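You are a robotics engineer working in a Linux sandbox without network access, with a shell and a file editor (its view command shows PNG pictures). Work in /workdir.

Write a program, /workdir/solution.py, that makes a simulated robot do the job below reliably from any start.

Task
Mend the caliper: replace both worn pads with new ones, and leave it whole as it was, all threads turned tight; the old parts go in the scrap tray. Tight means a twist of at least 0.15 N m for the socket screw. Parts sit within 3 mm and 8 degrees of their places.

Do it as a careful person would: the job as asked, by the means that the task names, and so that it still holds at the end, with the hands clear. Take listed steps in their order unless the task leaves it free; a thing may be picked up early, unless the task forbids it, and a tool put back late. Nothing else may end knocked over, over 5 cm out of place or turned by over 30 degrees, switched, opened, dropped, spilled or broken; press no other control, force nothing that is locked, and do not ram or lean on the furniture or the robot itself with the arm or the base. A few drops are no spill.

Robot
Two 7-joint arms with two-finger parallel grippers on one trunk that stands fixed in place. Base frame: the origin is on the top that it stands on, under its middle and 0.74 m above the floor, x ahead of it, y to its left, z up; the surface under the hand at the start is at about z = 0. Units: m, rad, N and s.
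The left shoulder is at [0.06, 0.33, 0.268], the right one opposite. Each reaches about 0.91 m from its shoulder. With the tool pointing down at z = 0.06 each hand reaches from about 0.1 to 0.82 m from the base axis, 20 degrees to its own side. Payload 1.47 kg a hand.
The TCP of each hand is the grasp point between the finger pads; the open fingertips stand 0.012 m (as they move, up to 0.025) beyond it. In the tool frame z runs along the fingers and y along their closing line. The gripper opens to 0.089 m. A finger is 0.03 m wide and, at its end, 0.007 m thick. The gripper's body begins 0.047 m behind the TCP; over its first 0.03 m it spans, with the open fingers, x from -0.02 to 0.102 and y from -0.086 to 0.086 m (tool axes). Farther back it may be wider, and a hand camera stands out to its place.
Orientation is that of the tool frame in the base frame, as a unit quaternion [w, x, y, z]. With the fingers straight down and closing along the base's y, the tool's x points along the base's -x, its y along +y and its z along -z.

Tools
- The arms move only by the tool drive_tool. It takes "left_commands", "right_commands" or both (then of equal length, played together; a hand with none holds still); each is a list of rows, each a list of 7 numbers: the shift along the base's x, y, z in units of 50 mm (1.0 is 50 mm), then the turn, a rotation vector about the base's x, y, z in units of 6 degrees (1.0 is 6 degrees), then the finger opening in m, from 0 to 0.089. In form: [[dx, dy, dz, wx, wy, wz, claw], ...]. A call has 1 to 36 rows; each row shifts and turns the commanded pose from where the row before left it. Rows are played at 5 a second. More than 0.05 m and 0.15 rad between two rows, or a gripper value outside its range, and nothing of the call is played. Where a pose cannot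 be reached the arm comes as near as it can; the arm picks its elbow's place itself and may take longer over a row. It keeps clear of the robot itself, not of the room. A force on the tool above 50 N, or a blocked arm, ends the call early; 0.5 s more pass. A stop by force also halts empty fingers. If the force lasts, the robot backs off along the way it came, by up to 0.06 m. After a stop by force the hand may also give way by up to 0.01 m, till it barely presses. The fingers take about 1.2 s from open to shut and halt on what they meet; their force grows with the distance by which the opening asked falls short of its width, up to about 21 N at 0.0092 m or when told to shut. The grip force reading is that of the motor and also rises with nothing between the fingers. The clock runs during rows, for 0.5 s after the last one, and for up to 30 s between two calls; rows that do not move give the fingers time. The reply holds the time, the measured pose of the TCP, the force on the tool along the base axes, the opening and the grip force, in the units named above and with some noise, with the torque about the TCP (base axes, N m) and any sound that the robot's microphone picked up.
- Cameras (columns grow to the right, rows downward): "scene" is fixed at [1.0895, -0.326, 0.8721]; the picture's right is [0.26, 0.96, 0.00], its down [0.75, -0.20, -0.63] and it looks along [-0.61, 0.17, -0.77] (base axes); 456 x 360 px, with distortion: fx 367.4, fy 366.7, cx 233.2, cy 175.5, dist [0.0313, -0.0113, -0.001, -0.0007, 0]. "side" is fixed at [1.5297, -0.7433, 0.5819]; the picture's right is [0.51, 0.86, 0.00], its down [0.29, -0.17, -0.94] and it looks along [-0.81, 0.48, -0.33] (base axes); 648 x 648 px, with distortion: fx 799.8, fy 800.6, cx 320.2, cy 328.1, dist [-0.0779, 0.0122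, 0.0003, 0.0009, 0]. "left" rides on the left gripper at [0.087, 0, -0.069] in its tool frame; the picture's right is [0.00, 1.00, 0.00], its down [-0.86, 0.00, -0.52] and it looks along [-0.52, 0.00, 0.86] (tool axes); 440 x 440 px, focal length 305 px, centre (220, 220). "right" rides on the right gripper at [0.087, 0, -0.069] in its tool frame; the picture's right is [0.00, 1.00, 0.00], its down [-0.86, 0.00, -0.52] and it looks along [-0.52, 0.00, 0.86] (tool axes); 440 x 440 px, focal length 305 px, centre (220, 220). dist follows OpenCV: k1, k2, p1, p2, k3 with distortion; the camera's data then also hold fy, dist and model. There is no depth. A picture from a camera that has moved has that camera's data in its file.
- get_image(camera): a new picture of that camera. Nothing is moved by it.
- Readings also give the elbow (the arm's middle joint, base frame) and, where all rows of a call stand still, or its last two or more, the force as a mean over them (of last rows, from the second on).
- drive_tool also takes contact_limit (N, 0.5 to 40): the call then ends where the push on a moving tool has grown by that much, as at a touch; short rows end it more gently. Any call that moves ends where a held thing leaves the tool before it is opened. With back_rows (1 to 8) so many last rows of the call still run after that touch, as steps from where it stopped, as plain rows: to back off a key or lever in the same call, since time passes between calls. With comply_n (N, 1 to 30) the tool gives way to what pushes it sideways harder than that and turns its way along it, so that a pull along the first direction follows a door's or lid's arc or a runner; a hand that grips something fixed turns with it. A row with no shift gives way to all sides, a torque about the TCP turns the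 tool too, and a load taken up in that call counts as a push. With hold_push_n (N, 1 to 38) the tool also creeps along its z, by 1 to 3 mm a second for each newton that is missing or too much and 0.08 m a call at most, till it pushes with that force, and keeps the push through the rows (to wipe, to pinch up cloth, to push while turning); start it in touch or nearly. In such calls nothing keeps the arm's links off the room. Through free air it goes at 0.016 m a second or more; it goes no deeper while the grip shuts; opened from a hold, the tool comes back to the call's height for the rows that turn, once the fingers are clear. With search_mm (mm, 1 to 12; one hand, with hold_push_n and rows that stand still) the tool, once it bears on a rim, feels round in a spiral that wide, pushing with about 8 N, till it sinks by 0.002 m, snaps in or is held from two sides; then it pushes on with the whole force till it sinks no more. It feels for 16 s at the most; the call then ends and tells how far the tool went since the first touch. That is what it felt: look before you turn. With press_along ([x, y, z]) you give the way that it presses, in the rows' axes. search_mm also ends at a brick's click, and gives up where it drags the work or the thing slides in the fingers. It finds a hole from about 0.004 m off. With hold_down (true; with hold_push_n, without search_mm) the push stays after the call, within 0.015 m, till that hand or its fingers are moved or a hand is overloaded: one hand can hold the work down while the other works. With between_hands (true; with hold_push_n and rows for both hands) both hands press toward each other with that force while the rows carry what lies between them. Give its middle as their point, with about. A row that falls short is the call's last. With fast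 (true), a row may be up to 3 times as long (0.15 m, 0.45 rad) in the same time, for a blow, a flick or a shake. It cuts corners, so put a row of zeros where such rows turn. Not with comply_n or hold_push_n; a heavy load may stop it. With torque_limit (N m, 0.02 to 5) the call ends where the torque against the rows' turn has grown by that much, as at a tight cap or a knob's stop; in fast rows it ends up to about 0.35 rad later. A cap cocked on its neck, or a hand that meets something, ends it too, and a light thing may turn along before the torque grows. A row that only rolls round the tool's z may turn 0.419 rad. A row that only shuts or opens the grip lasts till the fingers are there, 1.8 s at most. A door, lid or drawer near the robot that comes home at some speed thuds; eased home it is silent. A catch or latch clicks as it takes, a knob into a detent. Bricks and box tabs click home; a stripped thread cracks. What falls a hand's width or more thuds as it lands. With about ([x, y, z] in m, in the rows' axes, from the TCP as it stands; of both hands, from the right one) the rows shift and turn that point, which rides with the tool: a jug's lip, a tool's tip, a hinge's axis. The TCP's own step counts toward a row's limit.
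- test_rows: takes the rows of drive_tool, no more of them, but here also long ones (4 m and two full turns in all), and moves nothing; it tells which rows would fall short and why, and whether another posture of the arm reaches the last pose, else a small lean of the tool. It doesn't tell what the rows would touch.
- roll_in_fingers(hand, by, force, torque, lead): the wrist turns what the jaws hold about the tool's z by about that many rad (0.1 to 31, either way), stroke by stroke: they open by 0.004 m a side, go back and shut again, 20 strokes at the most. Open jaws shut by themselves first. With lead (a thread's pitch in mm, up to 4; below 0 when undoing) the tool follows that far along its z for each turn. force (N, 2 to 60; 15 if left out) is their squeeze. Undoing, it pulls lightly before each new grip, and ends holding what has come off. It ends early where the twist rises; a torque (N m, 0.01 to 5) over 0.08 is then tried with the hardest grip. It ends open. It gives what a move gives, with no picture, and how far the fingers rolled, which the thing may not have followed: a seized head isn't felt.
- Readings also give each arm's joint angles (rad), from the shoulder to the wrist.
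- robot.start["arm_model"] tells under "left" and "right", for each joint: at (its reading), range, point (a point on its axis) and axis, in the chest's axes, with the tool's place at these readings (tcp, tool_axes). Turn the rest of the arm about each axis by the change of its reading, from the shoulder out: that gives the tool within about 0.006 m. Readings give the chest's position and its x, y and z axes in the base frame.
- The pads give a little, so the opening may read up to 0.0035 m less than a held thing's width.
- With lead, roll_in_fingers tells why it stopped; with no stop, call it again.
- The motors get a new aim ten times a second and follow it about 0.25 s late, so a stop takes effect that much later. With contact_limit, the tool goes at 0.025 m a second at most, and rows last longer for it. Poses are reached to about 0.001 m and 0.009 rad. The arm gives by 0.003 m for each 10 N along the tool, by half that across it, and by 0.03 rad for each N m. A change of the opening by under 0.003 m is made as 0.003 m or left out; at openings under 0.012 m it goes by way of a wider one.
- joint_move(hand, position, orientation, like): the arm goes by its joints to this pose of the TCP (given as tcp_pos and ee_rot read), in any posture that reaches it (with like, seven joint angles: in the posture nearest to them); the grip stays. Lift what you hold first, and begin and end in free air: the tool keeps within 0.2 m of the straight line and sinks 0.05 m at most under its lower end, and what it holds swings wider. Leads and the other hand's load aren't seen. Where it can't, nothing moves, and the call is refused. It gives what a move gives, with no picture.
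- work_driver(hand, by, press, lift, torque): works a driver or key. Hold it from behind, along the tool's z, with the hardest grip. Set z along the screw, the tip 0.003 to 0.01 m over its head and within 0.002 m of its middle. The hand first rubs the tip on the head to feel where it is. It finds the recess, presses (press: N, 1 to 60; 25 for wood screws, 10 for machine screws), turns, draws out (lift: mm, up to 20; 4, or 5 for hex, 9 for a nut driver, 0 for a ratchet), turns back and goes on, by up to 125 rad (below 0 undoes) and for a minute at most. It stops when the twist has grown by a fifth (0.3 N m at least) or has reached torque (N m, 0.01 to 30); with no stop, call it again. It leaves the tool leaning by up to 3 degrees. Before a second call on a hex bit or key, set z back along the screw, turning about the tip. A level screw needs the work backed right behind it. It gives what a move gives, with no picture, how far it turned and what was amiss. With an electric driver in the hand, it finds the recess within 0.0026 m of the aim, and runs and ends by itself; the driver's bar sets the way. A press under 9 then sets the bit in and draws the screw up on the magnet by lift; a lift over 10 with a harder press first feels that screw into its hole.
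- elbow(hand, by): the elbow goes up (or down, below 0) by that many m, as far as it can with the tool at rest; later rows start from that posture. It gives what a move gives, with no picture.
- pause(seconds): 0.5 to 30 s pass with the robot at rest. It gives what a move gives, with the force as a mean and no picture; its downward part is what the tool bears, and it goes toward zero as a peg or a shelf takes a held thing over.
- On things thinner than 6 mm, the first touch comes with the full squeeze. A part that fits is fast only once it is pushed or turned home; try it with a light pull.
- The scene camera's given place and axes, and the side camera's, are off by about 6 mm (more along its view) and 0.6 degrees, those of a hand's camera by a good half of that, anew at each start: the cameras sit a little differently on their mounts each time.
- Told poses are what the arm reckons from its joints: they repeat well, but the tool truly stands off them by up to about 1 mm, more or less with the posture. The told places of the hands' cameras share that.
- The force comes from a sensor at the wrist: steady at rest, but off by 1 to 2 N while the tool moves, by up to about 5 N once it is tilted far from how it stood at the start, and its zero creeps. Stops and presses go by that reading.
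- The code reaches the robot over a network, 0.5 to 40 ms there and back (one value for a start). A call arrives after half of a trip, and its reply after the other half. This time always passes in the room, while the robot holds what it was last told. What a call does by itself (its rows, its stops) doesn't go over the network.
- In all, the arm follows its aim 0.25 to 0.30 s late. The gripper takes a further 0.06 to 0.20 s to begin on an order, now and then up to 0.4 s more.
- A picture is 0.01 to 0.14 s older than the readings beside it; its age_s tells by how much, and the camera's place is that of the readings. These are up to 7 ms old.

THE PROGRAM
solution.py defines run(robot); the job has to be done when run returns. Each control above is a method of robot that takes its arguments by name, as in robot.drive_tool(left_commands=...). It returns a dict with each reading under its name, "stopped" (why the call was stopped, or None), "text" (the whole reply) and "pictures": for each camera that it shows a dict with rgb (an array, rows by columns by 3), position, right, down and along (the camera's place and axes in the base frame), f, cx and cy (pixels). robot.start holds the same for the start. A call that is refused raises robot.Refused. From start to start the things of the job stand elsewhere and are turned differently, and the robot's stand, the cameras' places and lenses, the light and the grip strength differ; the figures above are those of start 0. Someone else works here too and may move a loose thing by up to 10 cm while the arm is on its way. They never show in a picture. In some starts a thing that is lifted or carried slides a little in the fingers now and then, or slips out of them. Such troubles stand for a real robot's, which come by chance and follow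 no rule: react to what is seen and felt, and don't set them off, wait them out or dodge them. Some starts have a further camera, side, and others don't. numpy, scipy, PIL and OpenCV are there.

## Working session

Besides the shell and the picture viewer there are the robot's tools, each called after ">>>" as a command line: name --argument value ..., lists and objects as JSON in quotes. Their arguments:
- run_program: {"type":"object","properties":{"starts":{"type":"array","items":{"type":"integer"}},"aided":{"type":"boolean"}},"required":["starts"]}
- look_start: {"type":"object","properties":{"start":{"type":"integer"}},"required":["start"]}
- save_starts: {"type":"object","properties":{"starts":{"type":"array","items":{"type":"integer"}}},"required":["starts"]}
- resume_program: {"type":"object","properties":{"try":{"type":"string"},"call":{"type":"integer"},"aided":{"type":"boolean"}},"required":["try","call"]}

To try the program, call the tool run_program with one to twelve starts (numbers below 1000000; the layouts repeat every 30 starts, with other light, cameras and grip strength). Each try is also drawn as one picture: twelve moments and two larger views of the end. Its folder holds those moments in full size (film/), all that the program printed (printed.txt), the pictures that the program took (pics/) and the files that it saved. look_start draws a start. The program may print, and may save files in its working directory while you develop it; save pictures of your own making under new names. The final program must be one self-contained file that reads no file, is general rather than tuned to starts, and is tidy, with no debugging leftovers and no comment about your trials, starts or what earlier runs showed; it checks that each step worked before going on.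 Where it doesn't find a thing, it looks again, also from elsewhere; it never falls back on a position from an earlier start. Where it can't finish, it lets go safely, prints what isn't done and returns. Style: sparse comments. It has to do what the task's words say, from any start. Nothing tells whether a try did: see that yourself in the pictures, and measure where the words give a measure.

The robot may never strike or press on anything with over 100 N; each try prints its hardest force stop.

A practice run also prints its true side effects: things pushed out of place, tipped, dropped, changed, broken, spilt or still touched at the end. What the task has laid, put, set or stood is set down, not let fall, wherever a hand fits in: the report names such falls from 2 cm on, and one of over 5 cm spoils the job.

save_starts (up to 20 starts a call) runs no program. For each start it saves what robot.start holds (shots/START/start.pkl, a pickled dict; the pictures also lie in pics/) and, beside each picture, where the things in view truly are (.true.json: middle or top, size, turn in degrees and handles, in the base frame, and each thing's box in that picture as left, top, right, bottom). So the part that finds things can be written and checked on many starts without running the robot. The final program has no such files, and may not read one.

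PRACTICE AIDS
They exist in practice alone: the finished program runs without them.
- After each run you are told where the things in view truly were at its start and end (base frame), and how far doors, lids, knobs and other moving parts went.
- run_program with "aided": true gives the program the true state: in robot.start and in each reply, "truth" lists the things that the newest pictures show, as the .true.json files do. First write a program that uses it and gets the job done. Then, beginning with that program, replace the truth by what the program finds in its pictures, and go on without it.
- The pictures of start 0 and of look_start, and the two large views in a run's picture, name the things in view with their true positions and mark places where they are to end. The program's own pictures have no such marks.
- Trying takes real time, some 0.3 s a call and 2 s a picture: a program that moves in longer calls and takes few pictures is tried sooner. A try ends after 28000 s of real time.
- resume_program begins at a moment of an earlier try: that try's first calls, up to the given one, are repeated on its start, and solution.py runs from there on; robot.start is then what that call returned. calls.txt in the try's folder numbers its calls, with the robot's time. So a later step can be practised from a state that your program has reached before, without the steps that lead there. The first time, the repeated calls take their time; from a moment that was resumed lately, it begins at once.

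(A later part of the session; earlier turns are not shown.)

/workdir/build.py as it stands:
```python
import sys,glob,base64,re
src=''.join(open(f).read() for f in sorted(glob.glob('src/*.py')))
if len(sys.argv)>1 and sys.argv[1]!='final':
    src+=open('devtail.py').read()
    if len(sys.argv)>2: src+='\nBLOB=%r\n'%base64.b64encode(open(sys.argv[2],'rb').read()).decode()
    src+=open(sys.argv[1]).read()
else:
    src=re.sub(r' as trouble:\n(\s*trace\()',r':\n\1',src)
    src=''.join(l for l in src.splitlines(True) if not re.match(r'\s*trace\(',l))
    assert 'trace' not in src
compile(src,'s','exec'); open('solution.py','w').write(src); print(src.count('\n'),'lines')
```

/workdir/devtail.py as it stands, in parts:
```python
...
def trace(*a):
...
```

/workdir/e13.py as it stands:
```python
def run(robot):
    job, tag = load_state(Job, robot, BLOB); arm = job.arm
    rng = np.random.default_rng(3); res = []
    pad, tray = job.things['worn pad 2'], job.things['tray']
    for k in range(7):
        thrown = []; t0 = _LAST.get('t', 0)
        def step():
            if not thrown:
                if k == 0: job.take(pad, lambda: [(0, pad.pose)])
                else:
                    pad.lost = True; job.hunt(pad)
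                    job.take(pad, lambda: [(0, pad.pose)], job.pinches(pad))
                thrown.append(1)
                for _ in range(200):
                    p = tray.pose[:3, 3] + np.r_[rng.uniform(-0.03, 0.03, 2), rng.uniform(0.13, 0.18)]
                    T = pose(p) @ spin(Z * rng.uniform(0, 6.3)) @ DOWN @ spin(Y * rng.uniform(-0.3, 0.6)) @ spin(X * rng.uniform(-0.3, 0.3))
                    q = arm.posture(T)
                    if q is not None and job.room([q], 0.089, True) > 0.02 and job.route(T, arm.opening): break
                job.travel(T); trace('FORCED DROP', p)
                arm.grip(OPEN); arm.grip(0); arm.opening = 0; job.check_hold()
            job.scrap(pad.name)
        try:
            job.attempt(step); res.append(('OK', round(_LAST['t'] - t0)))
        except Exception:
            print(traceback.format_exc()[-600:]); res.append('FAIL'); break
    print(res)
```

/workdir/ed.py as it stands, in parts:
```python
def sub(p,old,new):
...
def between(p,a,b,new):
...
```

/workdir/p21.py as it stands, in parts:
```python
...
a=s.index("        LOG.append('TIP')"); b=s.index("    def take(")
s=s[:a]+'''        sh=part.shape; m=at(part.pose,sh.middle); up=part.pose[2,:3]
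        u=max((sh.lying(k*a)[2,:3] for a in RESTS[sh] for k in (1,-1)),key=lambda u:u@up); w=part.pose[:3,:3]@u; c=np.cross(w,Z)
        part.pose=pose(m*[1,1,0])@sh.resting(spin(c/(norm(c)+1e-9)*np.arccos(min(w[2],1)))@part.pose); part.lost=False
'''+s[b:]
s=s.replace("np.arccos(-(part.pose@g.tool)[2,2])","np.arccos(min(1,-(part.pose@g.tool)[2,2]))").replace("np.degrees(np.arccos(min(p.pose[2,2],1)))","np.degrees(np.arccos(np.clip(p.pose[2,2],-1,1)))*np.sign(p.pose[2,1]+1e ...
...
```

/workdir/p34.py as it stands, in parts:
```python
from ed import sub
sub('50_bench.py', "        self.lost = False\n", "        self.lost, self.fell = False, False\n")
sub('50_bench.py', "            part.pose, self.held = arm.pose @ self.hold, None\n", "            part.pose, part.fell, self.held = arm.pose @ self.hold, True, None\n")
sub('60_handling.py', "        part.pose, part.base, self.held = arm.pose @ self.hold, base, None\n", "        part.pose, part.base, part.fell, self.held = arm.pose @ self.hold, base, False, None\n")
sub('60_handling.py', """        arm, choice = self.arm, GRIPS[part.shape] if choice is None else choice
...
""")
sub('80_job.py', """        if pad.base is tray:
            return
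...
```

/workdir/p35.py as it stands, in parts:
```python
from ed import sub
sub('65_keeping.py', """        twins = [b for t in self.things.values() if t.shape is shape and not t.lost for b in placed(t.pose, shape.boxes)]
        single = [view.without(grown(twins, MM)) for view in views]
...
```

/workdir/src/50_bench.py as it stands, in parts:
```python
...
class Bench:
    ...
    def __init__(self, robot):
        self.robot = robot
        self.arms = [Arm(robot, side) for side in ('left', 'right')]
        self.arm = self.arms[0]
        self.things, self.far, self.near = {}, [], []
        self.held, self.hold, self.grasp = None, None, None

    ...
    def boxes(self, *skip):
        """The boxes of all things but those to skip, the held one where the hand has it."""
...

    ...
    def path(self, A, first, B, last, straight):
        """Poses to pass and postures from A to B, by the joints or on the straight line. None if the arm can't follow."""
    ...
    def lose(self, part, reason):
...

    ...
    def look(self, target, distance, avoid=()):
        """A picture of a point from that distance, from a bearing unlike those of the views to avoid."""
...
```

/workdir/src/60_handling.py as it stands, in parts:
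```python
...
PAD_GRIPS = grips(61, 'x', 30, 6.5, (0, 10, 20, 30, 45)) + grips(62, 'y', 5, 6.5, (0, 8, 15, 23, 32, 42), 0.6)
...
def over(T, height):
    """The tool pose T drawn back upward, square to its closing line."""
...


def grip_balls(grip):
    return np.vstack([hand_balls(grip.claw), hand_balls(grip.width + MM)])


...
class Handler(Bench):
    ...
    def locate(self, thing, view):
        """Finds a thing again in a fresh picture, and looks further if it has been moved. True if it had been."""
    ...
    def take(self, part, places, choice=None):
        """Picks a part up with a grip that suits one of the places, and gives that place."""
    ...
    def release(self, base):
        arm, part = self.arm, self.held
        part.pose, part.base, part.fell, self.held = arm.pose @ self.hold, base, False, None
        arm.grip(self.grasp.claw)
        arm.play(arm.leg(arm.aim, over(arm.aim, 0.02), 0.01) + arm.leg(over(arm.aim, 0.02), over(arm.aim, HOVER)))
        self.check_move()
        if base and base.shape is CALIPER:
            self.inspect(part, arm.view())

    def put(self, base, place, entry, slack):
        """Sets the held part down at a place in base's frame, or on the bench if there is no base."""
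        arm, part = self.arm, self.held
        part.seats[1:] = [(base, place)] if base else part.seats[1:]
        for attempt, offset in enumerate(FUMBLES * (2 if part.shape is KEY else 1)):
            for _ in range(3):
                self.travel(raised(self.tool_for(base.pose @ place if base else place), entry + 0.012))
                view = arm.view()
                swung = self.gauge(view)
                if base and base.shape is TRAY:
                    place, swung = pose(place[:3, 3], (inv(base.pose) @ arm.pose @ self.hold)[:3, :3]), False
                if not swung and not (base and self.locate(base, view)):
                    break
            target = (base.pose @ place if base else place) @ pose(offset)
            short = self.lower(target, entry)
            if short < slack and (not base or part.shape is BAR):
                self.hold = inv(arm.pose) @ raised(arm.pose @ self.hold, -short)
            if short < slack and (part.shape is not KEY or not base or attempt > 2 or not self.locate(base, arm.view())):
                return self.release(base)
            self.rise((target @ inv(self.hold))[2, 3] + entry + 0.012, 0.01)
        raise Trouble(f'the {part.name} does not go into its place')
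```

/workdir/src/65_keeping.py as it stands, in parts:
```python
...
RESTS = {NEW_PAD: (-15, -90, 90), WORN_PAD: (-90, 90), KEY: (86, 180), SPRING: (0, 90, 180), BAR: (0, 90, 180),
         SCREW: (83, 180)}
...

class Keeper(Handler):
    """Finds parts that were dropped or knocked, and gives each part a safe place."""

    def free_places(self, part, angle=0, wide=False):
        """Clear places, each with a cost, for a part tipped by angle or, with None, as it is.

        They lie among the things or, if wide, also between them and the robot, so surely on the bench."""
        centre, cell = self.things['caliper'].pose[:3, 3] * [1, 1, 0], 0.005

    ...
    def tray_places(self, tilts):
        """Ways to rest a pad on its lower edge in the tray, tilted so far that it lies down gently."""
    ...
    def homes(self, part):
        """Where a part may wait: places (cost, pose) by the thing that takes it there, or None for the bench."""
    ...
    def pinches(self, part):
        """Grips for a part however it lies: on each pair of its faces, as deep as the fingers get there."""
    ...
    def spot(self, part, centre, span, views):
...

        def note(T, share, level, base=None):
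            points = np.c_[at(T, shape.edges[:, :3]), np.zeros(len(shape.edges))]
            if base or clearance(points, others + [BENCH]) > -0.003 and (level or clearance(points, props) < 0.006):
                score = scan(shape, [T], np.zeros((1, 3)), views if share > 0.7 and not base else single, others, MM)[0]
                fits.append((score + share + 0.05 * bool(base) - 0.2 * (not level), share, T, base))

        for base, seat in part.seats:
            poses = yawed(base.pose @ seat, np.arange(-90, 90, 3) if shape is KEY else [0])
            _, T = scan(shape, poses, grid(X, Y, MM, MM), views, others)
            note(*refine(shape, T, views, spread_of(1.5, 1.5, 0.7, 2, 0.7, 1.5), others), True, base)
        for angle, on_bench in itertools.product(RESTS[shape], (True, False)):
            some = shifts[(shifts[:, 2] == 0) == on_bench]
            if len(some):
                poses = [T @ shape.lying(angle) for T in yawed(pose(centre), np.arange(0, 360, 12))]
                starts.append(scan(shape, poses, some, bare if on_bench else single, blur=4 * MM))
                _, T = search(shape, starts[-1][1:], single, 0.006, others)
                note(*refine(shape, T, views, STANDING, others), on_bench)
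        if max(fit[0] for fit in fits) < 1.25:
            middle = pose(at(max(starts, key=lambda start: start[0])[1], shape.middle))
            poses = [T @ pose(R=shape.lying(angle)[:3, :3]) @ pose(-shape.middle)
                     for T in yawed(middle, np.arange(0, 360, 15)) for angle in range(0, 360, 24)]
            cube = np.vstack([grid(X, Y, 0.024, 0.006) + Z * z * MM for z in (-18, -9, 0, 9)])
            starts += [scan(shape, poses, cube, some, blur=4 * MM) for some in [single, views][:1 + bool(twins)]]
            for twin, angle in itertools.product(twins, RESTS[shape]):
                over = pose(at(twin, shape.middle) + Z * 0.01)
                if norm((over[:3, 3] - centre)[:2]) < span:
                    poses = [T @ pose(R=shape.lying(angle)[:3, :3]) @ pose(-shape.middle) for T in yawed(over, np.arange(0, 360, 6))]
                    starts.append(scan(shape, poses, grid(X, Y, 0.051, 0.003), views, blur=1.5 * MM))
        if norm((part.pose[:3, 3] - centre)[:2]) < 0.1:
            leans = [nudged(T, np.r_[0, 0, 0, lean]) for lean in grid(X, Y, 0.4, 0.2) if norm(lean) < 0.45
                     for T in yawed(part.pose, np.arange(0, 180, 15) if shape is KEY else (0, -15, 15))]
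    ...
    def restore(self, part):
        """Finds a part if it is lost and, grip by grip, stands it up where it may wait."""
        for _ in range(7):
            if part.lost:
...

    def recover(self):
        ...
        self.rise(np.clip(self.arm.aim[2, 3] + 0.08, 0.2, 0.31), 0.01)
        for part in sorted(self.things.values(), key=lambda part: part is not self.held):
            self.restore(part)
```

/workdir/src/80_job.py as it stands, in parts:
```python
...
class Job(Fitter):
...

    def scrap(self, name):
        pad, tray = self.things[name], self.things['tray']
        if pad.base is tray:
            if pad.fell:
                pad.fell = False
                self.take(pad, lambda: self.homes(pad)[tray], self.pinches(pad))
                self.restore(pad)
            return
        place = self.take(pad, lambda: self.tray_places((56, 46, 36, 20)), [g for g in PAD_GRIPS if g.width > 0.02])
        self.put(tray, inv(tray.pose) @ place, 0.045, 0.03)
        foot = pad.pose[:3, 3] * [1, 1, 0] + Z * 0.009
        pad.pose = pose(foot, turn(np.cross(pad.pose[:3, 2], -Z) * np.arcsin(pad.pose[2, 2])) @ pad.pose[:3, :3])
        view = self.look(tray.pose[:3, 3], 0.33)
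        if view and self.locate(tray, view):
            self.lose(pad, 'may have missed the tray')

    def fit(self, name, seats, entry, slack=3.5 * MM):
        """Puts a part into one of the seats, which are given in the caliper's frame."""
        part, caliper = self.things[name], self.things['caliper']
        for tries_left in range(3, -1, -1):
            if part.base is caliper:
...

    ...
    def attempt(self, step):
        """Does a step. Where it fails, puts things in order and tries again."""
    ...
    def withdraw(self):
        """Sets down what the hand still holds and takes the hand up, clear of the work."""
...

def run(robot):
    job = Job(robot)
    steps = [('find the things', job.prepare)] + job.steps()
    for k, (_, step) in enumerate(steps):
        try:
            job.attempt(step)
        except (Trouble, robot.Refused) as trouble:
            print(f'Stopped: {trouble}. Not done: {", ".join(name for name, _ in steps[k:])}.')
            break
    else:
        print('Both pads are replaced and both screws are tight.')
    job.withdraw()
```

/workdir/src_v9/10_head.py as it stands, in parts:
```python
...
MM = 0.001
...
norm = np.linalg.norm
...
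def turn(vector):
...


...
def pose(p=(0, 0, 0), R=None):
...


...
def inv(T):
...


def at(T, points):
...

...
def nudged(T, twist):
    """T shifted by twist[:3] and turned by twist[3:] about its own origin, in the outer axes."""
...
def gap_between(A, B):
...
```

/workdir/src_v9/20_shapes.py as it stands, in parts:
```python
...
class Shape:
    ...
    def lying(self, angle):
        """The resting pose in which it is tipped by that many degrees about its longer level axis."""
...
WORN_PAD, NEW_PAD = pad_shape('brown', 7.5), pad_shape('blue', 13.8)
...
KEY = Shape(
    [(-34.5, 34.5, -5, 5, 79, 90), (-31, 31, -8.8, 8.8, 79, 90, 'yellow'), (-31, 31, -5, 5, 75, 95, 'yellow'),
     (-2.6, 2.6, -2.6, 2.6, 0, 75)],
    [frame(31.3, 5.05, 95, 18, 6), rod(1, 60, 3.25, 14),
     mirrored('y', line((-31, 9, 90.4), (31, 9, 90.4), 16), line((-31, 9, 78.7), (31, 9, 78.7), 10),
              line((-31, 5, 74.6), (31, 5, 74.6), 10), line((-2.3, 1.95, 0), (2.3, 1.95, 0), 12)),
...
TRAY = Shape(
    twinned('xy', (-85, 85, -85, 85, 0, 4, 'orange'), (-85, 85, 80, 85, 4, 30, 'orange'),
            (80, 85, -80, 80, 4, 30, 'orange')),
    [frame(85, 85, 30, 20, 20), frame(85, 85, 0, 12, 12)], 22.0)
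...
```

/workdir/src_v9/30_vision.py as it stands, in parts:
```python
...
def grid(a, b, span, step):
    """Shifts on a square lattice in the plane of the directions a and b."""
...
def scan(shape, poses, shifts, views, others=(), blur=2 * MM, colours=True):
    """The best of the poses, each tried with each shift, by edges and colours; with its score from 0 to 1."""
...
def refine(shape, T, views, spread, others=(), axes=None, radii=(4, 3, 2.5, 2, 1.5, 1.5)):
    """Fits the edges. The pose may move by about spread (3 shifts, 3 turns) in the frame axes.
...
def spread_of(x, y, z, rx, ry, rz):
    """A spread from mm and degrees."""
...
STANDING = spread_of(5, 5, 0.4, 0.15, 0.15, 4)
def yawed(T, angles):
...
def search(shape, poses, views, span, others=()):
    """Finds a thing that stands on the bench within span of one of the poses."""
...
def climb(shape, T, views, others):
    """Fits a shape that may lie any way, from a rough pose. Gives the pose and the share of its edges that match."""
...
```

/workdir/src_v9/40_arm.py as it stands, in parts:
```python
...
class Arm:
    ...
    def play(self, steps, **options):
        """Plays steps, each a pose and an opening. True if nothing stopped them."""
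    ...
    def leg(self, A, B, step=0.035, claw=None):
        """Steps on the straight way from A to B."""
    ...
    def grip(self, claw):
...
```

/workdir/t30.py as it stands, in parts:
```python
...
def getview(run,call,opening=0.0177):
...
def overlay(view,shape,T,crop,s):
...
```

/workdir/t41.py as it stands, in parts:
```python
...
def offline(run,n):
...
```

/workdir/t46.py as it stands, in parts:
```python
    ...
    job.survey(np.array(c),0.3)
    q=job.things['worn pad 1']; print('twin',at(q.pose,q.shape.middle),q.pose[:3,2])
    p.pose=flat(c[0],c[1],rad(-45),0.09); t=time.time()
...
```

View /workdir/v/a.png

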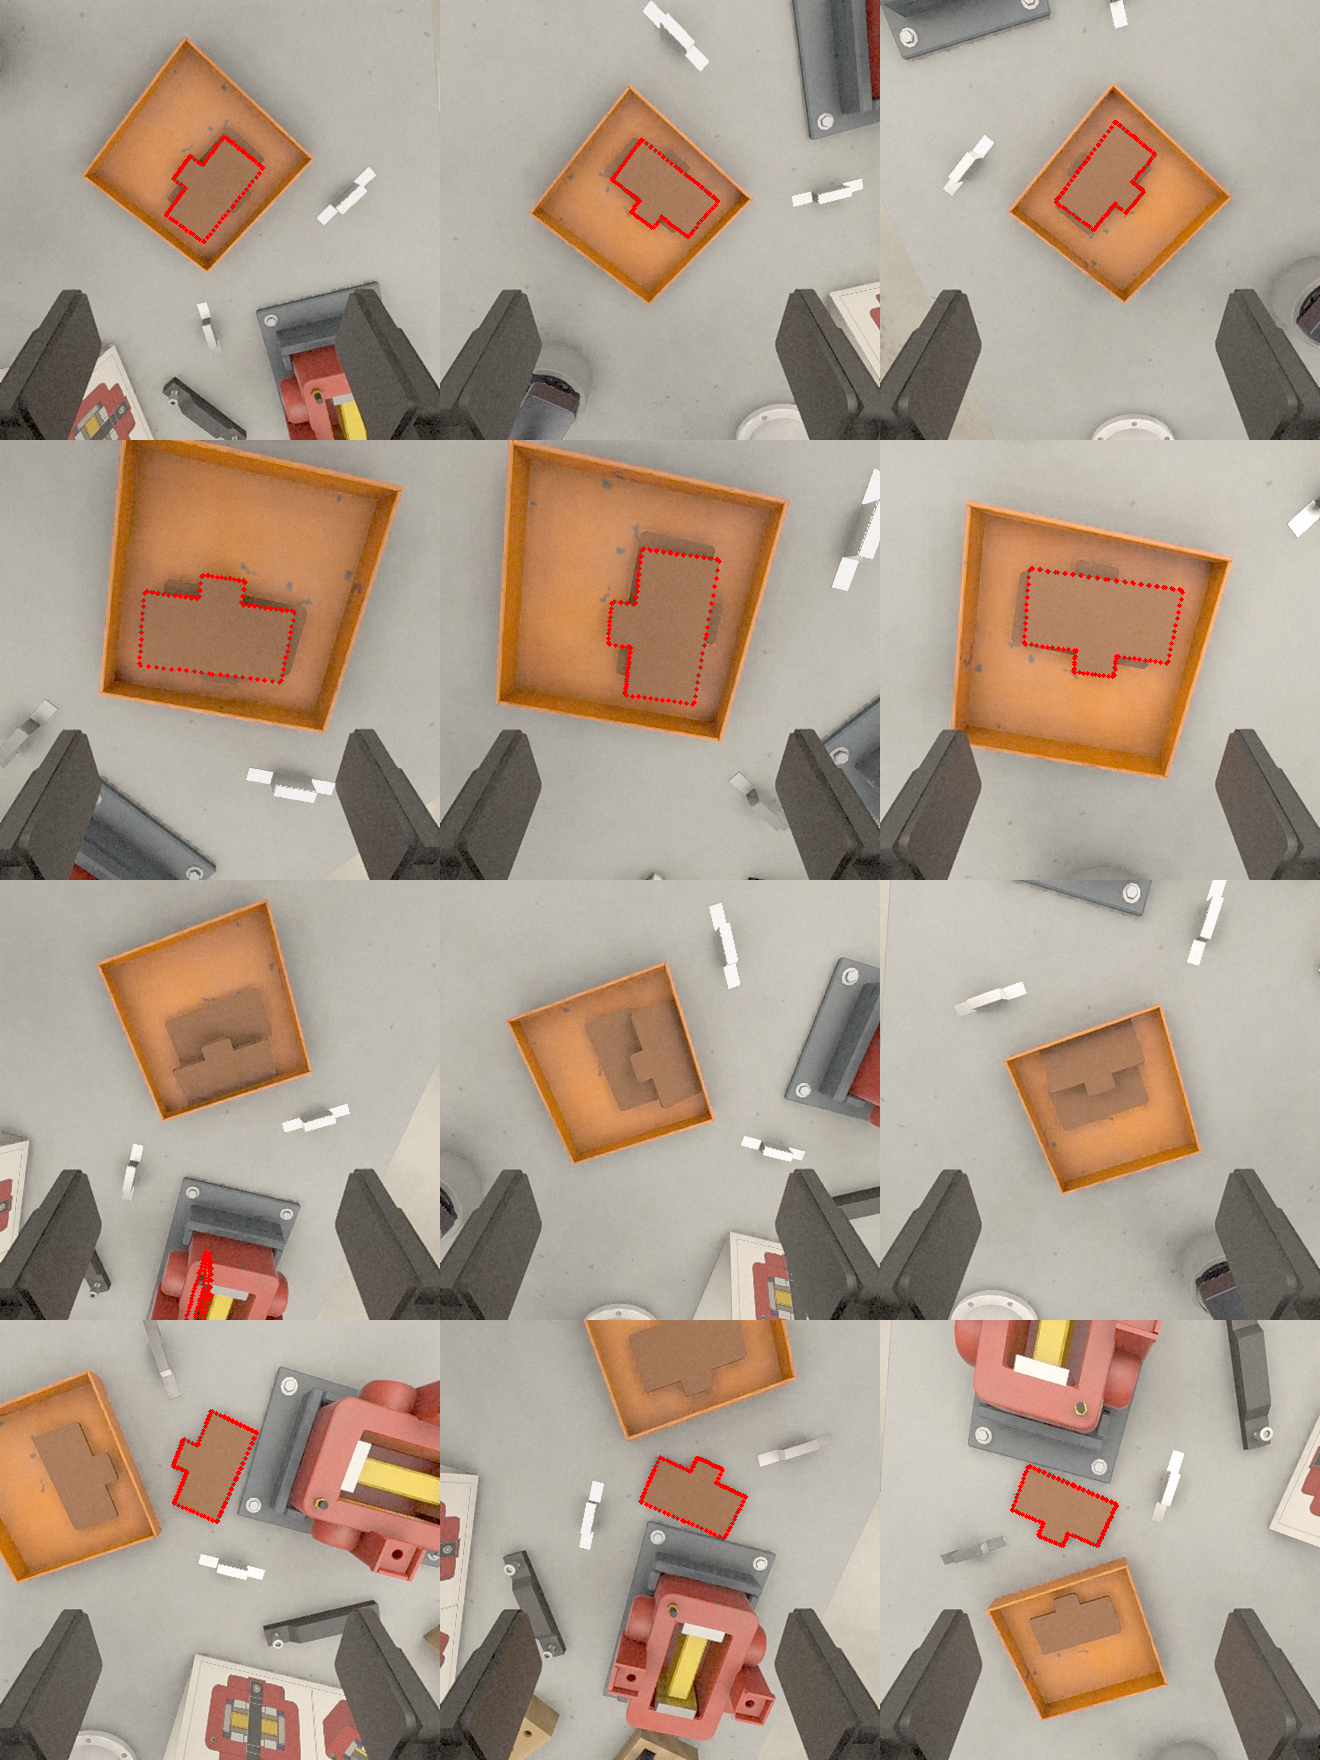

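```bash
cd /workdir && cat > t47.py <<'EOF'
from t41 import *
import os,re
np.set_printoptions(precision=3,suppress=True,linewidth=200)
ims=[]
for d in sorted(glob.glob('runs/06[015]_*')):
    run=os.path.basename(d); out=[]
    for tag in (7,8):
        m=[l for l in open(d+'/log.txt') if l.rstrip().endswith('STATE %d'%tag)]
        if not m: continue
        n=int(m[0][1:].split()[0]); job=offline(run,n)
        try: v,_=getview(run,n,0.039)
        except Exception: continue
        pad=job.things['worn pad %d'%(tag-6)]; others=job.boxes(pad)
        z=pad.pose[:3,2]; ax=np.cross(z,-Z); T0=nudged(pad.pose,np.r_[0,0,0,ax/norm(ax)*np.arcsin(z[2])])
        sc,T=search(WORN_PAD,yawed(T0,(-8,0,8)),[v],0.018,others)
        T,share=refine(WORN_PAD,T,[v],STANDING,others)
        T2,s2=climb(WORN_PAD,T,[v],others)
        out.append('%.2f %.2f %.2f %s %s'%(sc,share,s2,np.round(gap_between(T0,T)[[0,1,2,5]]*1000), np.round(T0[2,1],1)))
        if share<0.5: ims.append(overlay(v,WORN_PAD,T,(70,20,370,320),1))
    print(run,' | '.join(out))
ims=ims[:12]; ims+=[ims[0]*0]*(-len(ims)%4)
Image.fromarray(np.vstack([np.hstack(ims[k:k+4]) for k in range(0,len(ims),4)])).save('v/a.png')
EOF
python3 t47.py; grep -n "WORN_PAD =" -A3 src/20_shapes.py; grep -n "^PLATE\|^TRAY" -A2 src/20_shapes.py
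```

```text
060_start163 0.74 0.76 0.80 [-2. -1.  0.  1.] -1.0 | 0.72 0.74 0.83 [-7. -5. -1. 26.] 1.0
060_start167 0.77 0.90 0.90 [-4.  4.  1.  3.] -1.0 | 0.75 0.86 0.89 [ 6. -5. -1.  8.] 1.0
060_start173 0.69 0.70 0.75 [ 2. -1.  0.  2.] -1.0 | 0.70 0.79 0.83 [-4.  2. -1. -2.] 1.0
060_start180 0.76 0.84 0.83 [-2.  1.  0.  7.] -1.0 | 0.76 0.85 0.89 [-9.  1. -1. 42.] 1.0
060_start181 0.76 0.78 0.81 [ 4.  3.  0. -7.] -1.0 | 0.74 0.82 0.85 [  7.   5.  -0. -29.] 1.0
060_start182 0.71 0.73 0.75 [-3. -3.  0.  1.] -1.0 | 0.73 0.80 0.85 [-5. -5. -0.  6.] 1.0
060_start183 0.75 0.70 0.70 [-3.  2.  0.  3.] -1.0 | 0.77 0.81 0.84 [-6.  4. -0. 10.] 1.0
060_start184 0.74 0.73 0.77 [-0. -0.  0.  4.] -1.0 | 0.68 0.77 0.78 [ 3. -7. -1. 13.] 1.0
060_start185 0.76 0.88 0.79 [-4. -2.  0. -7.] -1.0 | 0.71 0.88 0.91 [-12.  -3.  -0. -47.] 1.0
060_start186 0.73 0.71 0.71 [ 2. -2.  0. -1.] -1.0 | 0.72 0.72 0.82 [-3.  4. -1. -5.] 1.0
061_start187 0.74 0.80 0.88 [-1. -3.  1.  6.] -1.0 | 0.75 0.83 0.88 [ 1.  6. -1.  4.] 1.0
061_start188 0.75 0.74 0.74 [-3.  0.  0.  3.] -1.0 | 0.74 0.78 0.83 [-6.  1. -0.  0.] 1.0
061_start189 0.75 0.87 0.86 [-7.  5.  1. 34.] -1.0 | 0.77 0.85 0.90 [ -8.   6.  -0. -10.] 1.0
061_start190 0.77 0.82 0.89 [-1.  2.  0. -4.] -1.0 | 0.76 0.88 0.93 [-5.  7. -0.  4.] 1.0
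061_start191 0.77 0.83 0.84 [ -2.   0.   0. -10.] -1.0 | 0.76 0.81 0.88 [-9. -2. -1.  0.] 1.0
061_start192 0.77 0.88 0.87 [-2.  2.  0. -8.] -1.0 | 0.73 0.87 0.84 [-10.   8.  -0.  -9.] 1.0
061_start193 0.75 0.79 0.84 [-3. -3.  0.  7.] -1.0 | 0.73 0.84 0.90 [ -8.  -6.  -1. -15.] 1.0
061_start194 0.74 0.76 0.77 [0. 4. 0. 6.] -1.0 | 0.79 0.89 0.89 [ 1.  6. -0. -7.] 1.0
061_start195 0.75 0.87 0.87 [  1.  -3.   0. -12.] -1.0 | 0.72 0.78 0.82 [ 2. -4. -1.  5.] 1.0
061_start196 0.78 0.81 0.85 [ 0.  3.  0. -8.] -1.0 | 0.78 0.87 0.89 [ 2.  9. -0. -7.] 1.0
061_start197 0.76 0.86 0.83 [-2.  3.  1.  2.] -1.0 | 0.72 0.87 0.92 [ 5. -4. -1. 17.] 1.0
061_start198 0.75 0.80 0.91 [  5.  -2.   0. -10.] -1.0 | 0.73 0.85 0.91 [ -5.   2.  -1. -24.] 1.0
065_start199 0.75 0.80 0.84 [ 2. -6.  1. -1.] -1.0 | 0.74 0.84 0.90 [ -3.   9.  -1. -45.] 1.0
065_start200 0.74 0.75 0.75 [2. 3. 0. 4.] -1.0 | 0.77 0.84 0.87 [  4.   6.  -0. -32.] 1.0
065_start201 0.71 0.76 0.78 [-2. -1.  0. -6.] -1.0 | 0.76 0.82 0.90 [-5. -3. -0. -5.] 1.0
065_start202 0.78 0.85 0.84 [ 1. -1.  0. -2.] -1.0 | 0.77 0.83 0.87 [ 6. -1. -0.  3.] 1.0
065_start203 0.71 0.69 0.70 [-0. -1.  0.  5.] -1.0 | 0.70 0.81 0.82 [ 3. -4. -0.  9.] 1.0
065_start204 0.66 0.57 0.71 [ 1.  1.  0. -7.] -1.0 | 0.72 0.76 0.88 [ 2.  5. -0. -2.] 1.0
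065_start205 0.73 0.71 0.69 [-2.  8.  0. 17.] -1.0 | 0.69 0.65 0.82 [ 2. -9. -0. 19.] 1.0
065_start206 0.76 0.83 0.84 [-1. -1.  0. 12.] -1.0 | 0.74 0.88 0.90 [ -5.  -4.  -0. -30.] 1.0
065_start207 0.75 0.83 0.83 [ 2. -4.  0. -4.] -1.0
065_start208 0.72 0.79 0.76 [-6. -1.  0.  2.] -1.0 | 0.71 0.71 0.75 [-2. -0.  0. 11.] -1.0
065_start209 0.73 0.68 0.73 [-0.  3.  0.  2.] -1.0 | 0.72 0.84 0.87 [-1.  4. -0. 50.] 1.0
065_start210 0.76 0.80 0.80 [ -3.   0.   0. -11.] -1.0 | 0.74 0.58 0.81 [-0.  1.  0. -5.] -1.0
150:TRAY = Shape(
151-    twinned('xy', (-85, 85, -85, 85, 0, 4, 'orange'), (-85, 85, 80, 85, 4, 30, 'orange'),
152-            (80, 85, -80, 80, 4, 30, 'orange')),Traceback (most recent call last):
  File "/workdir/t47.py", line 21, in <module>
    ims=ims[:12]; ims+=[ims[0]*0]*(-len(ims)%4)
                        ~~~^^^
IndexError: list index out of range
```

View /workdir/v/a.png

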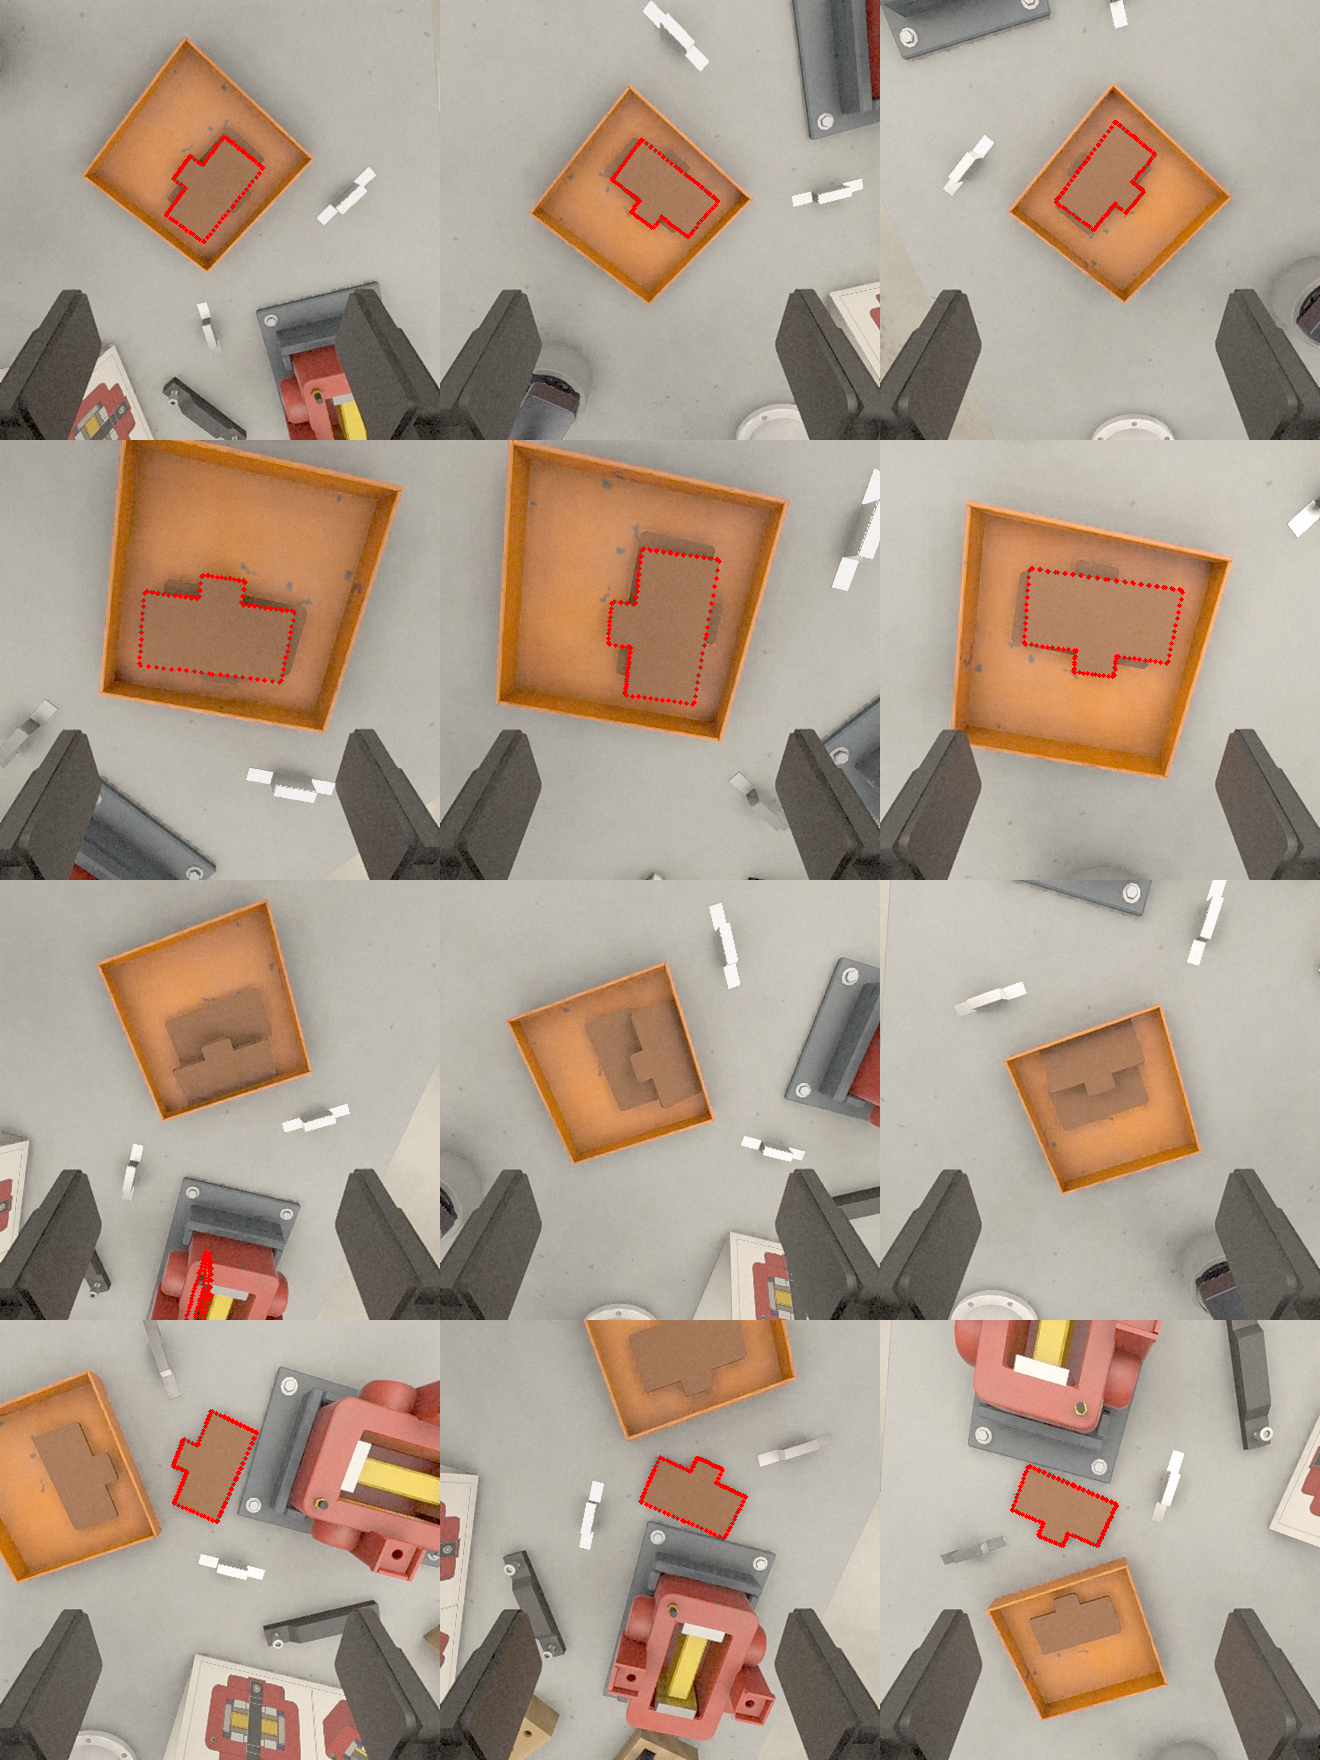

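```bash
cd /workdir && cat > p36.py <<'EOF'
from ed import sub, between
between('80_job.py', "    def scrap(self, name):", "    def fit(self, name", '''    def scrap(self, name):
        pad, tray = self.things[name], self.things['tray']
        if pad.base is not tray:
            choice = [grip for grip in PAD_GRIPS if grip.width > 0.02]
            place = self.take(pad, lambda: self.tray_places((56, 46, 36, 20)), choice)
            self.put(tray, inv(tray.pose) @ place, 0.045, 0.03)
        elif pad.fell:
            pad.fell = False
            self.take(pad, lambda: self.homes(pad)[tray], self.pinches(pad))
            self.restore(pad)
        view = self.look(tray.pose[:3, 3], 0.33)
        if view:
            moved, others = self.locate(tray, view), self.boxes(pad)
            _, T = search(WORN_PAD, yawed(pad.pose, (-8, 0, 8)), [view], 0.018, others)
            pad.pose, share = refine(WORN_PAD, T, [view], STANDING, others)
            trace('in tray', share)
            if moved or share < 0.3:
                self.lose(pad, 'may have missed the tray')

''')
sub('60_handling.py', """        arm.grip(self.grasp.claw)
        arm.play(arm.leg(arm.aim, over(arm.aim, 0.02), 0.01)""", """        if base and base.shape is TRAY:
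            part.pose = toppled(part.pose, 0.009)
        arm.grip(self.grasp.claw)
        arm.play(arm.leg(arm.aim, over(arm.aim, 0.02), 0.01)""")
sub('60_handling.py', """def grip_balls(grip):""", '''def toppled(T, height):
    """The pose in which a pad that leans on its lower edge comes to lie."""
    hinge = np.cross(Z, T[:3, 2])
    return pose(np.r_[T[:2, 3], height], turn(hinge / (norm(hinge) + 1e-9) * np.arcsin(T[2, 2])) @ T[:3, :3])


def grip_balls(grip):''')
sub('65_keeping.py', """        for part in sorted(self.things.values(), key=lambda part: part is not self.held):
            self.restore(part)""", '''        for part in sorted(self.things.values(), key=lambda part: part is not self.held):
            if part not in self.strays:
                self.restore(part)

    def leave_strays(self):
        """Gives up on worn pads that are out of the caliper but can't be got into the tray. True if there are any."""
        pads = {t for t in self.things.values() if t.shape is WORN_PAD and not t.base} - self.strays - {self.held}
        self.strays |= pads
        return bool(pads)''')
sub('50_bench.py', "        self.things, self.far, self.near = {}, [], []\n", "        self.things, self.strays, self.far, self.near = {}, set(), [], []\n")
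between('80_job.py', "def run(robot):", None, '''def run(robot):
    job = Job(robot)
    steps = [('find the things', job.prepare)] + job.steps()
    undone = [name for name, _ in steps]
    for name, step in steps:
        try:
            job.attempt(step)
            undone.remove(name)
        except (Trouble, robot.Refused) as trouble:
            print(f'Could not {name}: {trouble}.')
            if not job.leave_strays():
                break
    print(f'Not done: {", ".join(undone)}.' if undone else 'Both pads are replaced and both screws are tight.')
    job.withdraw()
''')
sub('65_keeping.py', """            middle = pose(at(max(starts, key=lambda start: start[0])[1], shape.middle))
            poses = [T @ pose(R=shape.lying(angle)[:3, :3]) @ pose(-shape.middle)
                     for T in yawed(middle, np.arange(0, 360, 15)) for angle in range(0, 360, 24)]
""", """            poses = tumbled(shape, at(max(starts, key=lambda start: start[0])[1], shape.middle), range(0, 360, 24), 15)
""")
between('65_keeping.py', "            for twin, angle in itertools.product(twins, RESTS[shape]):", "        if norm((part.pose[:3, 3] - centre)[:2]) < 0.1:", """            for top, angle in itertools.product([at(T, shape.middle) + Z * 0.01 for T in twins], RESTS[shape]):
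                if norm((top - centre)[:2]) < span:
                    starts.append(scan(shape, tumbled(shape, top, [angle], 6), grid(X, Y, 0.051, 0.003), views, blur=1.5 * MM))
""")
sub('65_keeping.py', """class Keeper(Handler):""", '''def tumbled(shape, middle, angles, step):
    """Poses of a shape with its middle at a point, tipped by each of the angles and facing every way."""
    return [T @ pose(R=shape.lying(angle)[:3, :3]) @ pose(-shape.middle)
            for T in yawed(pose(middle), np.arange(0, 360, step)) for angle in angles]


class Keeper(Handler):''')
EOF
python3 p36.py && cat ed.py && sed -i "s/    q=job.things\['worn pad 1'\];/    q=job.things['worn pad 1']; v=getview('065_start210',232,0.039)[0]; q.pose=refine(WORN_PAD,search(WORN_PAD,yawed(toppled(q.pose,0.009),(-8,0,8)),[v],0.018)[1],[v],STANDING)[0];/" t46.py && python3 t46.py | grep -v survey
```

```text
def sub(p,old,new):
    p='src/'+p if not p.startswith('./') else p
    s=open(p).read(); assert s.count(old)==1,(p,s.count(old),old); open(p,'w').write(s.replace(old,new))
def between(p,a,b,new):
    p='src/'+p; s=open(p).read(); i=s.index(a); j=s.index(b,i) if b else len(s); open(p,'w').write(s[:i]+new+s[j:])
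twin [0.302 0.012 0.007] [ 0.978 -0.21   0.   ]
spot worn pad 2 [(0.0, 0.0), (0.86, 0.61), (0.11, 0.08), (0.38, 0.27), (0.11, 0.07), (0.63, 0.31), (0.59, 0.49), (1.42, 0.83), (1.45, 0.85), (0.79, 0.67), (0.2, 0.23)]
(np.float64(1.4520336272949501), np.float64(0.8483290488431876)) [0.291 0.004 0.018] [-0.989  0.138  0.058] 6.606802463531494
twin [0.302 0.012 0.007] [ 0.978 -0.21   0.   ]
spot worn pad 2 [(0.0, 0.0), (0.05, 0.0), (0.23, 0.13), (0.32, 0.22), (0.31, 0.12), (0.43, 0.22), (1.42, 0.78), (1.42, 0.78), (0.21, 0.23)]
(np.float64(1.424027903063743), np.float64(0.7818696883852692)) [0.291 0.004 0.018] [-0.99   0.138 -0.006] 5.604649782180786
twin [0.302 0.012 0.007] [ 0.978 -0.21   0.   ]
spot worn pad 2 [(0.0, 0.0), (0.88, 0.63), (0.51, 0.27), (0.59, 0.41), (0.48, 0.26), (0.61, 0.32), (0.78, 0.56), (0.59, 0.42), (0.3, 0.28), (0.27, 0.26)]
(np.float64(0.8760752070677837), np.float64(0.631578947368421)) [ 0.549 -0.158  0.072] [-0.006 -0.008  1.   ] 5.900108575820923
twin [0.302 0.012 0.007] [ 0.978 -0.21   0.   ]
spot worn pad 2 [(0.0, 0.0), (0.88, 0.58), (1.72, 0.93), (1.45, 0.76), (1.55, 0.95), (1.24, 0.77)]
(np.float64(1.7230866820124828), np.float64(0.9312039312039312)) [ 0.421 -0.045  0.004] [-0.589  0.808 -0.   ] 2.6994307041168213
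```

```bash
cd /workdir && cat > p37.py <<'EOF'
from ed import sub, between
sub('65_keeping.py', """            poses = yawed(base.pose @ seat, np.arange(-90, 90, 3) if shape is KEY else [0])
            _, T = scan(shape, poses, grid(X, Y, MM, MM), views, others)
            note(*refine(shape, T, views, spread_of(1.5, 1.5, 0.7, 2, 0.7, 1.5), others), True, base)
""", """            poses = yawed(base.pose @ seat, np.arange(-90, 90, 3) if shape is KEY else [0])
            if norm((poses[0][:3, 3] - centre)[:2]) < span + 0.05:
                _, T = scan(shape, poses, grid(X, Y, MM, MM), views, others)
                note(*refine(shape, T, views, spread_of(1.5, 1.5, 0.7, 2, 0.7, 1.5), others), True, base)
""")
EOF
python3 p37.py && sed -i 's/default_rng(3)/default_rng(4)/; s/range(7)/range(8)/' e13.py && python3 build.py e13.py runs/065_start210/state_232.pkl
```

```text
2074 lines
```

>>> resume_program --try "065_start210" --call 232

```text
start 210: the program ran to its end; ended at 647 s after 97 calls; force stops 0; side effects: none; picture: runs/068_start210/film.png
truly, at the start (base frame, m): new brake pad middle [0.762, -0.29, 0.04], turned 118.0 degrees; pad spring middle [0.583, -0.124, 0.099], turned 135.0 degrees; new brake pad middle [0.719, -0.313, 0.04], turned 118.0 degrees; pad spring middle [0.549, -0.158, 0.099], turned 135.0 degrees; retaining bar middle [0.566, -0.141, 0.119], turned 135.0 degrees; socket screw middle [0.607, -0.1, 0.114], turned 135.0 degrees; socket screw middle [0.525, -0.182, 0.114], turned 135.0 degrees; worn pad middle [0.582, -0.125, 0.072], turned 135.0 degrees; worn pad middle [0.55, -0.157, 0.072], turned -45.0 degrees; scrap tray top [0.272, 0.018, 0.004], turned 169.0 degrees; leaflet middle [0.364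, -0.46, 0.133], turned 134.0 degrees; brake caliper middle [0.566, -0.141, 0.072], turned 135.0 degrees; scrap tray middle [0.272, 0.018, 0.015], turned 169.0 degrees; hex key middle [0.599, -0.461, 0.054], turned -167.0 degrees
truly, at the end (base frame, m): new brake pad middle [0.762, -0.29, 0.04], turned 118.0 degrees; pad spring middle [0.386, -0.162, 0.009], turned 135.0 degrees; new brake pad middle [0.719, -0.313, 0.04], turned 118.0 degrees; pad spring middle [0.406, -0.021, 0.009], turned 75.0 degrees; retaining bar middle [0.446, -0.281, 0.01], turned 75.0 degrees; socket screw middle [0.502, -0.296, 0.014], turned -68.0 degrees; socket screw middle [0.39, -0.266, 0.014], turned -72.0 degrees; worn pad middle [0.276, 0.019, 0.009], turned -114.0 degrees; worn pad middle [0.334, -0.018, 0.025], turned 79.0 degrees; scrap tray top [0.274, 0.017, 0.004], turned 169.0 degrees; scrap tray middle [0.274, 0.017, 0.015], turned 169.0 degrees; brake caliper middle [0.566, -0.141, 0.072], turned 135.0 degrees
[241 460s] FORCED DROP [0.298  0.0186 0.1783]
[243 464s] TROUBLE the worn pad 2 has slipped out of the fingers
[257 489s] TROUBLE no grip suits the worn pad 2
Traceback (most recent call last):
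  File "solution.py", line 2071, in run
    job.attempt(step); res.append(('OK', round(_LAST['t'] - t0)))
    ~~~~~~~~~~~^^^^^^
  File "solution.py", line 1945, in attempt
    return step()
  File "solution.py", line 2060, in step
    job.take(pad, lambda: [(0, pad.pose)], job.pinches(pad))
    ~~~~~~~~^^^^^^^^^^^^^^^^^^^^^^^^^^^^^^^^^^^^^^^^^^^^^^^^
  File "solution.py", line 1169, in take
    raise Trouble(f'no grip suits the {part.name}')
<run_path>.Trouble: no grip suits the worn pad 2

[('OK', 499), 'FAIL']
```

```bash
cd /workdir && sed -i 's/default_rng(4)/default_rng(11)/; s/p = tray.pose\[:3, 3\] + np.r_\[rng.uniform(-0.03, 0.03, 2)/p = tray.pose[:3, 3] - X * 0.025 + np.r_[rng.uniform(-0.02, 0.02, 2)/' e13.py && python3 build.py e13.py runs/065_start210/state_232.pkl
```

```text
2074 lines
```

>>> resume_program --try "065_start210" --call 232

```text
start 210: the program ran to its end; ended at 2088 s after 933 calls; force stops 0; side effects: none; picture: runs/069_start210/film.png
truly, at the start (base frame, m): new brake pad middle [0.762, -0.29, 0.04], turned 118.0 degrees; pad spring middle [0.583, -0.124, 0.099], turned 135.0 degrees; new brake pad middle [0.719, -0.313, 0.04], turned 118.0 degrees; pad spring middle [0.549, -0.158, 0.099], turned 135.0 degrees; retaining bar middle [0.566, -0.141, 0.119], turned 135.0 degrees; socket screw middle [0.607, -0.1, 0.114], turned 135.0 degrees; socket screw middle [0.525, -0.182, 0.114], turned 135.0 degrees; worn pad middle [0.582, -0.125, 0.072], turned 135.0 degrees; worn pad middle [0.55, -0.157, 0.072], turned -45.0 degrees; scrap tray top [0.272, 0.018, 0.004], turned 169.0 degrees; leaflet middle [0.364, -0.46, 0.133], turned 134.0 degrees; brake caliper middle [0.566, -0.141, 0.072],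 turned 135.0 degrees; scrap tray middle [0.272, 0.018, 0.015], turned 169.0 degrees; hex key middle [0.599, -0.461, 0.054], turned -167.0 degrees
truly, at the end (base frame, m): new brake pad middle [0.762, -0.29, 0.04], turned 118.0 degrees; pad spring middle [0.386, -0.162, 0.009], turned 135.0 degrees; new brake pad middle [0.719, -0.313, 0.04], turned 118.0 degrees; pad spring middle [0.406, -0.021, 0.009], turned 75.0 degrees; retaining bar middle [0.446, -0.281, 0.01], turned 75.0 degrees; socket screw middle [0.502, -0.296, 0.014], turned -68.0 degrees; socket screw middle [0.39, -0.266, 0.014], turned -72.0 degrees; worn pad middle [0.231, 0.025, 0.018], turned 80.0 degrees; worn pad middle [0.233, 0.042, 0.009], turned -96.0 degrees; scrap tray top [0.27, 0.016, 0.004], turned 169.0 degrees; scrap tray middle [0.27, 0.016, 0.015], turned 169.0 degrees; brake caliper middle [0.566, -0.141, 0.072], turned 135.0 degrees
[238 450s] TROUBLE the worn pad 2 has slipped out of the fingers
[263 496s] FORCED DROP [0.2316 0.0179 0.1595]
[265 500s] TROUBLE the worn pad 2 has slipped out of the fingers
[332 618s] FORCED DROP [0.2323 0.0035 0.1771]
[334 622s] TROUBLE the worn pad 2 has slipped out of the fingers
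[445 800s] FORCED DROP [0.2591 0.0067 0.1346]
[447 804s] TROUBLE the worn pad 2 has slipped out of the fingers
[531 957s] FORCED DROP [0.2469 0.0194 0.1393]
[533 962s] TROUBLE the worn pad 2 has slipped out of the fingers
[589 1071s] FORCED DROP [0.2533 0.0092 0.1315]
[591 1075s] TROUBLE the worn pad 2 has slipped out of the fingers
[649 1189s] FORCED DROP [0.2616 0.005  0.1723]
[651 1193s] TROUBLE the worn pad 2 has slipped out of the fingers
[908 1601s] TROUBLE the arm was stopped: stopped in row 1 (right hand): the held thing left the tool; the commanded pose is now the measured one
[957 1691s] TROUBLE the worn pad 2 is not in its place
[996 1769s] FORCED DROP [0.2367 0.013  0.1707]
[998 1773s] TROUBLE the worn pad 2 has slipped out of the fingers
[1127 2021s] FORCED DROP [0.2319 0.0394 0.1502]
[1129 2025s] TROUBLE the worn pad 2 has slipped out of the fingers
[('OK', 558), ('OK', 171), ('OK', 186), ('OK', 110), ('OK', 116), ('OK', 416), ('OK', 281), ('OK', 252)]
```

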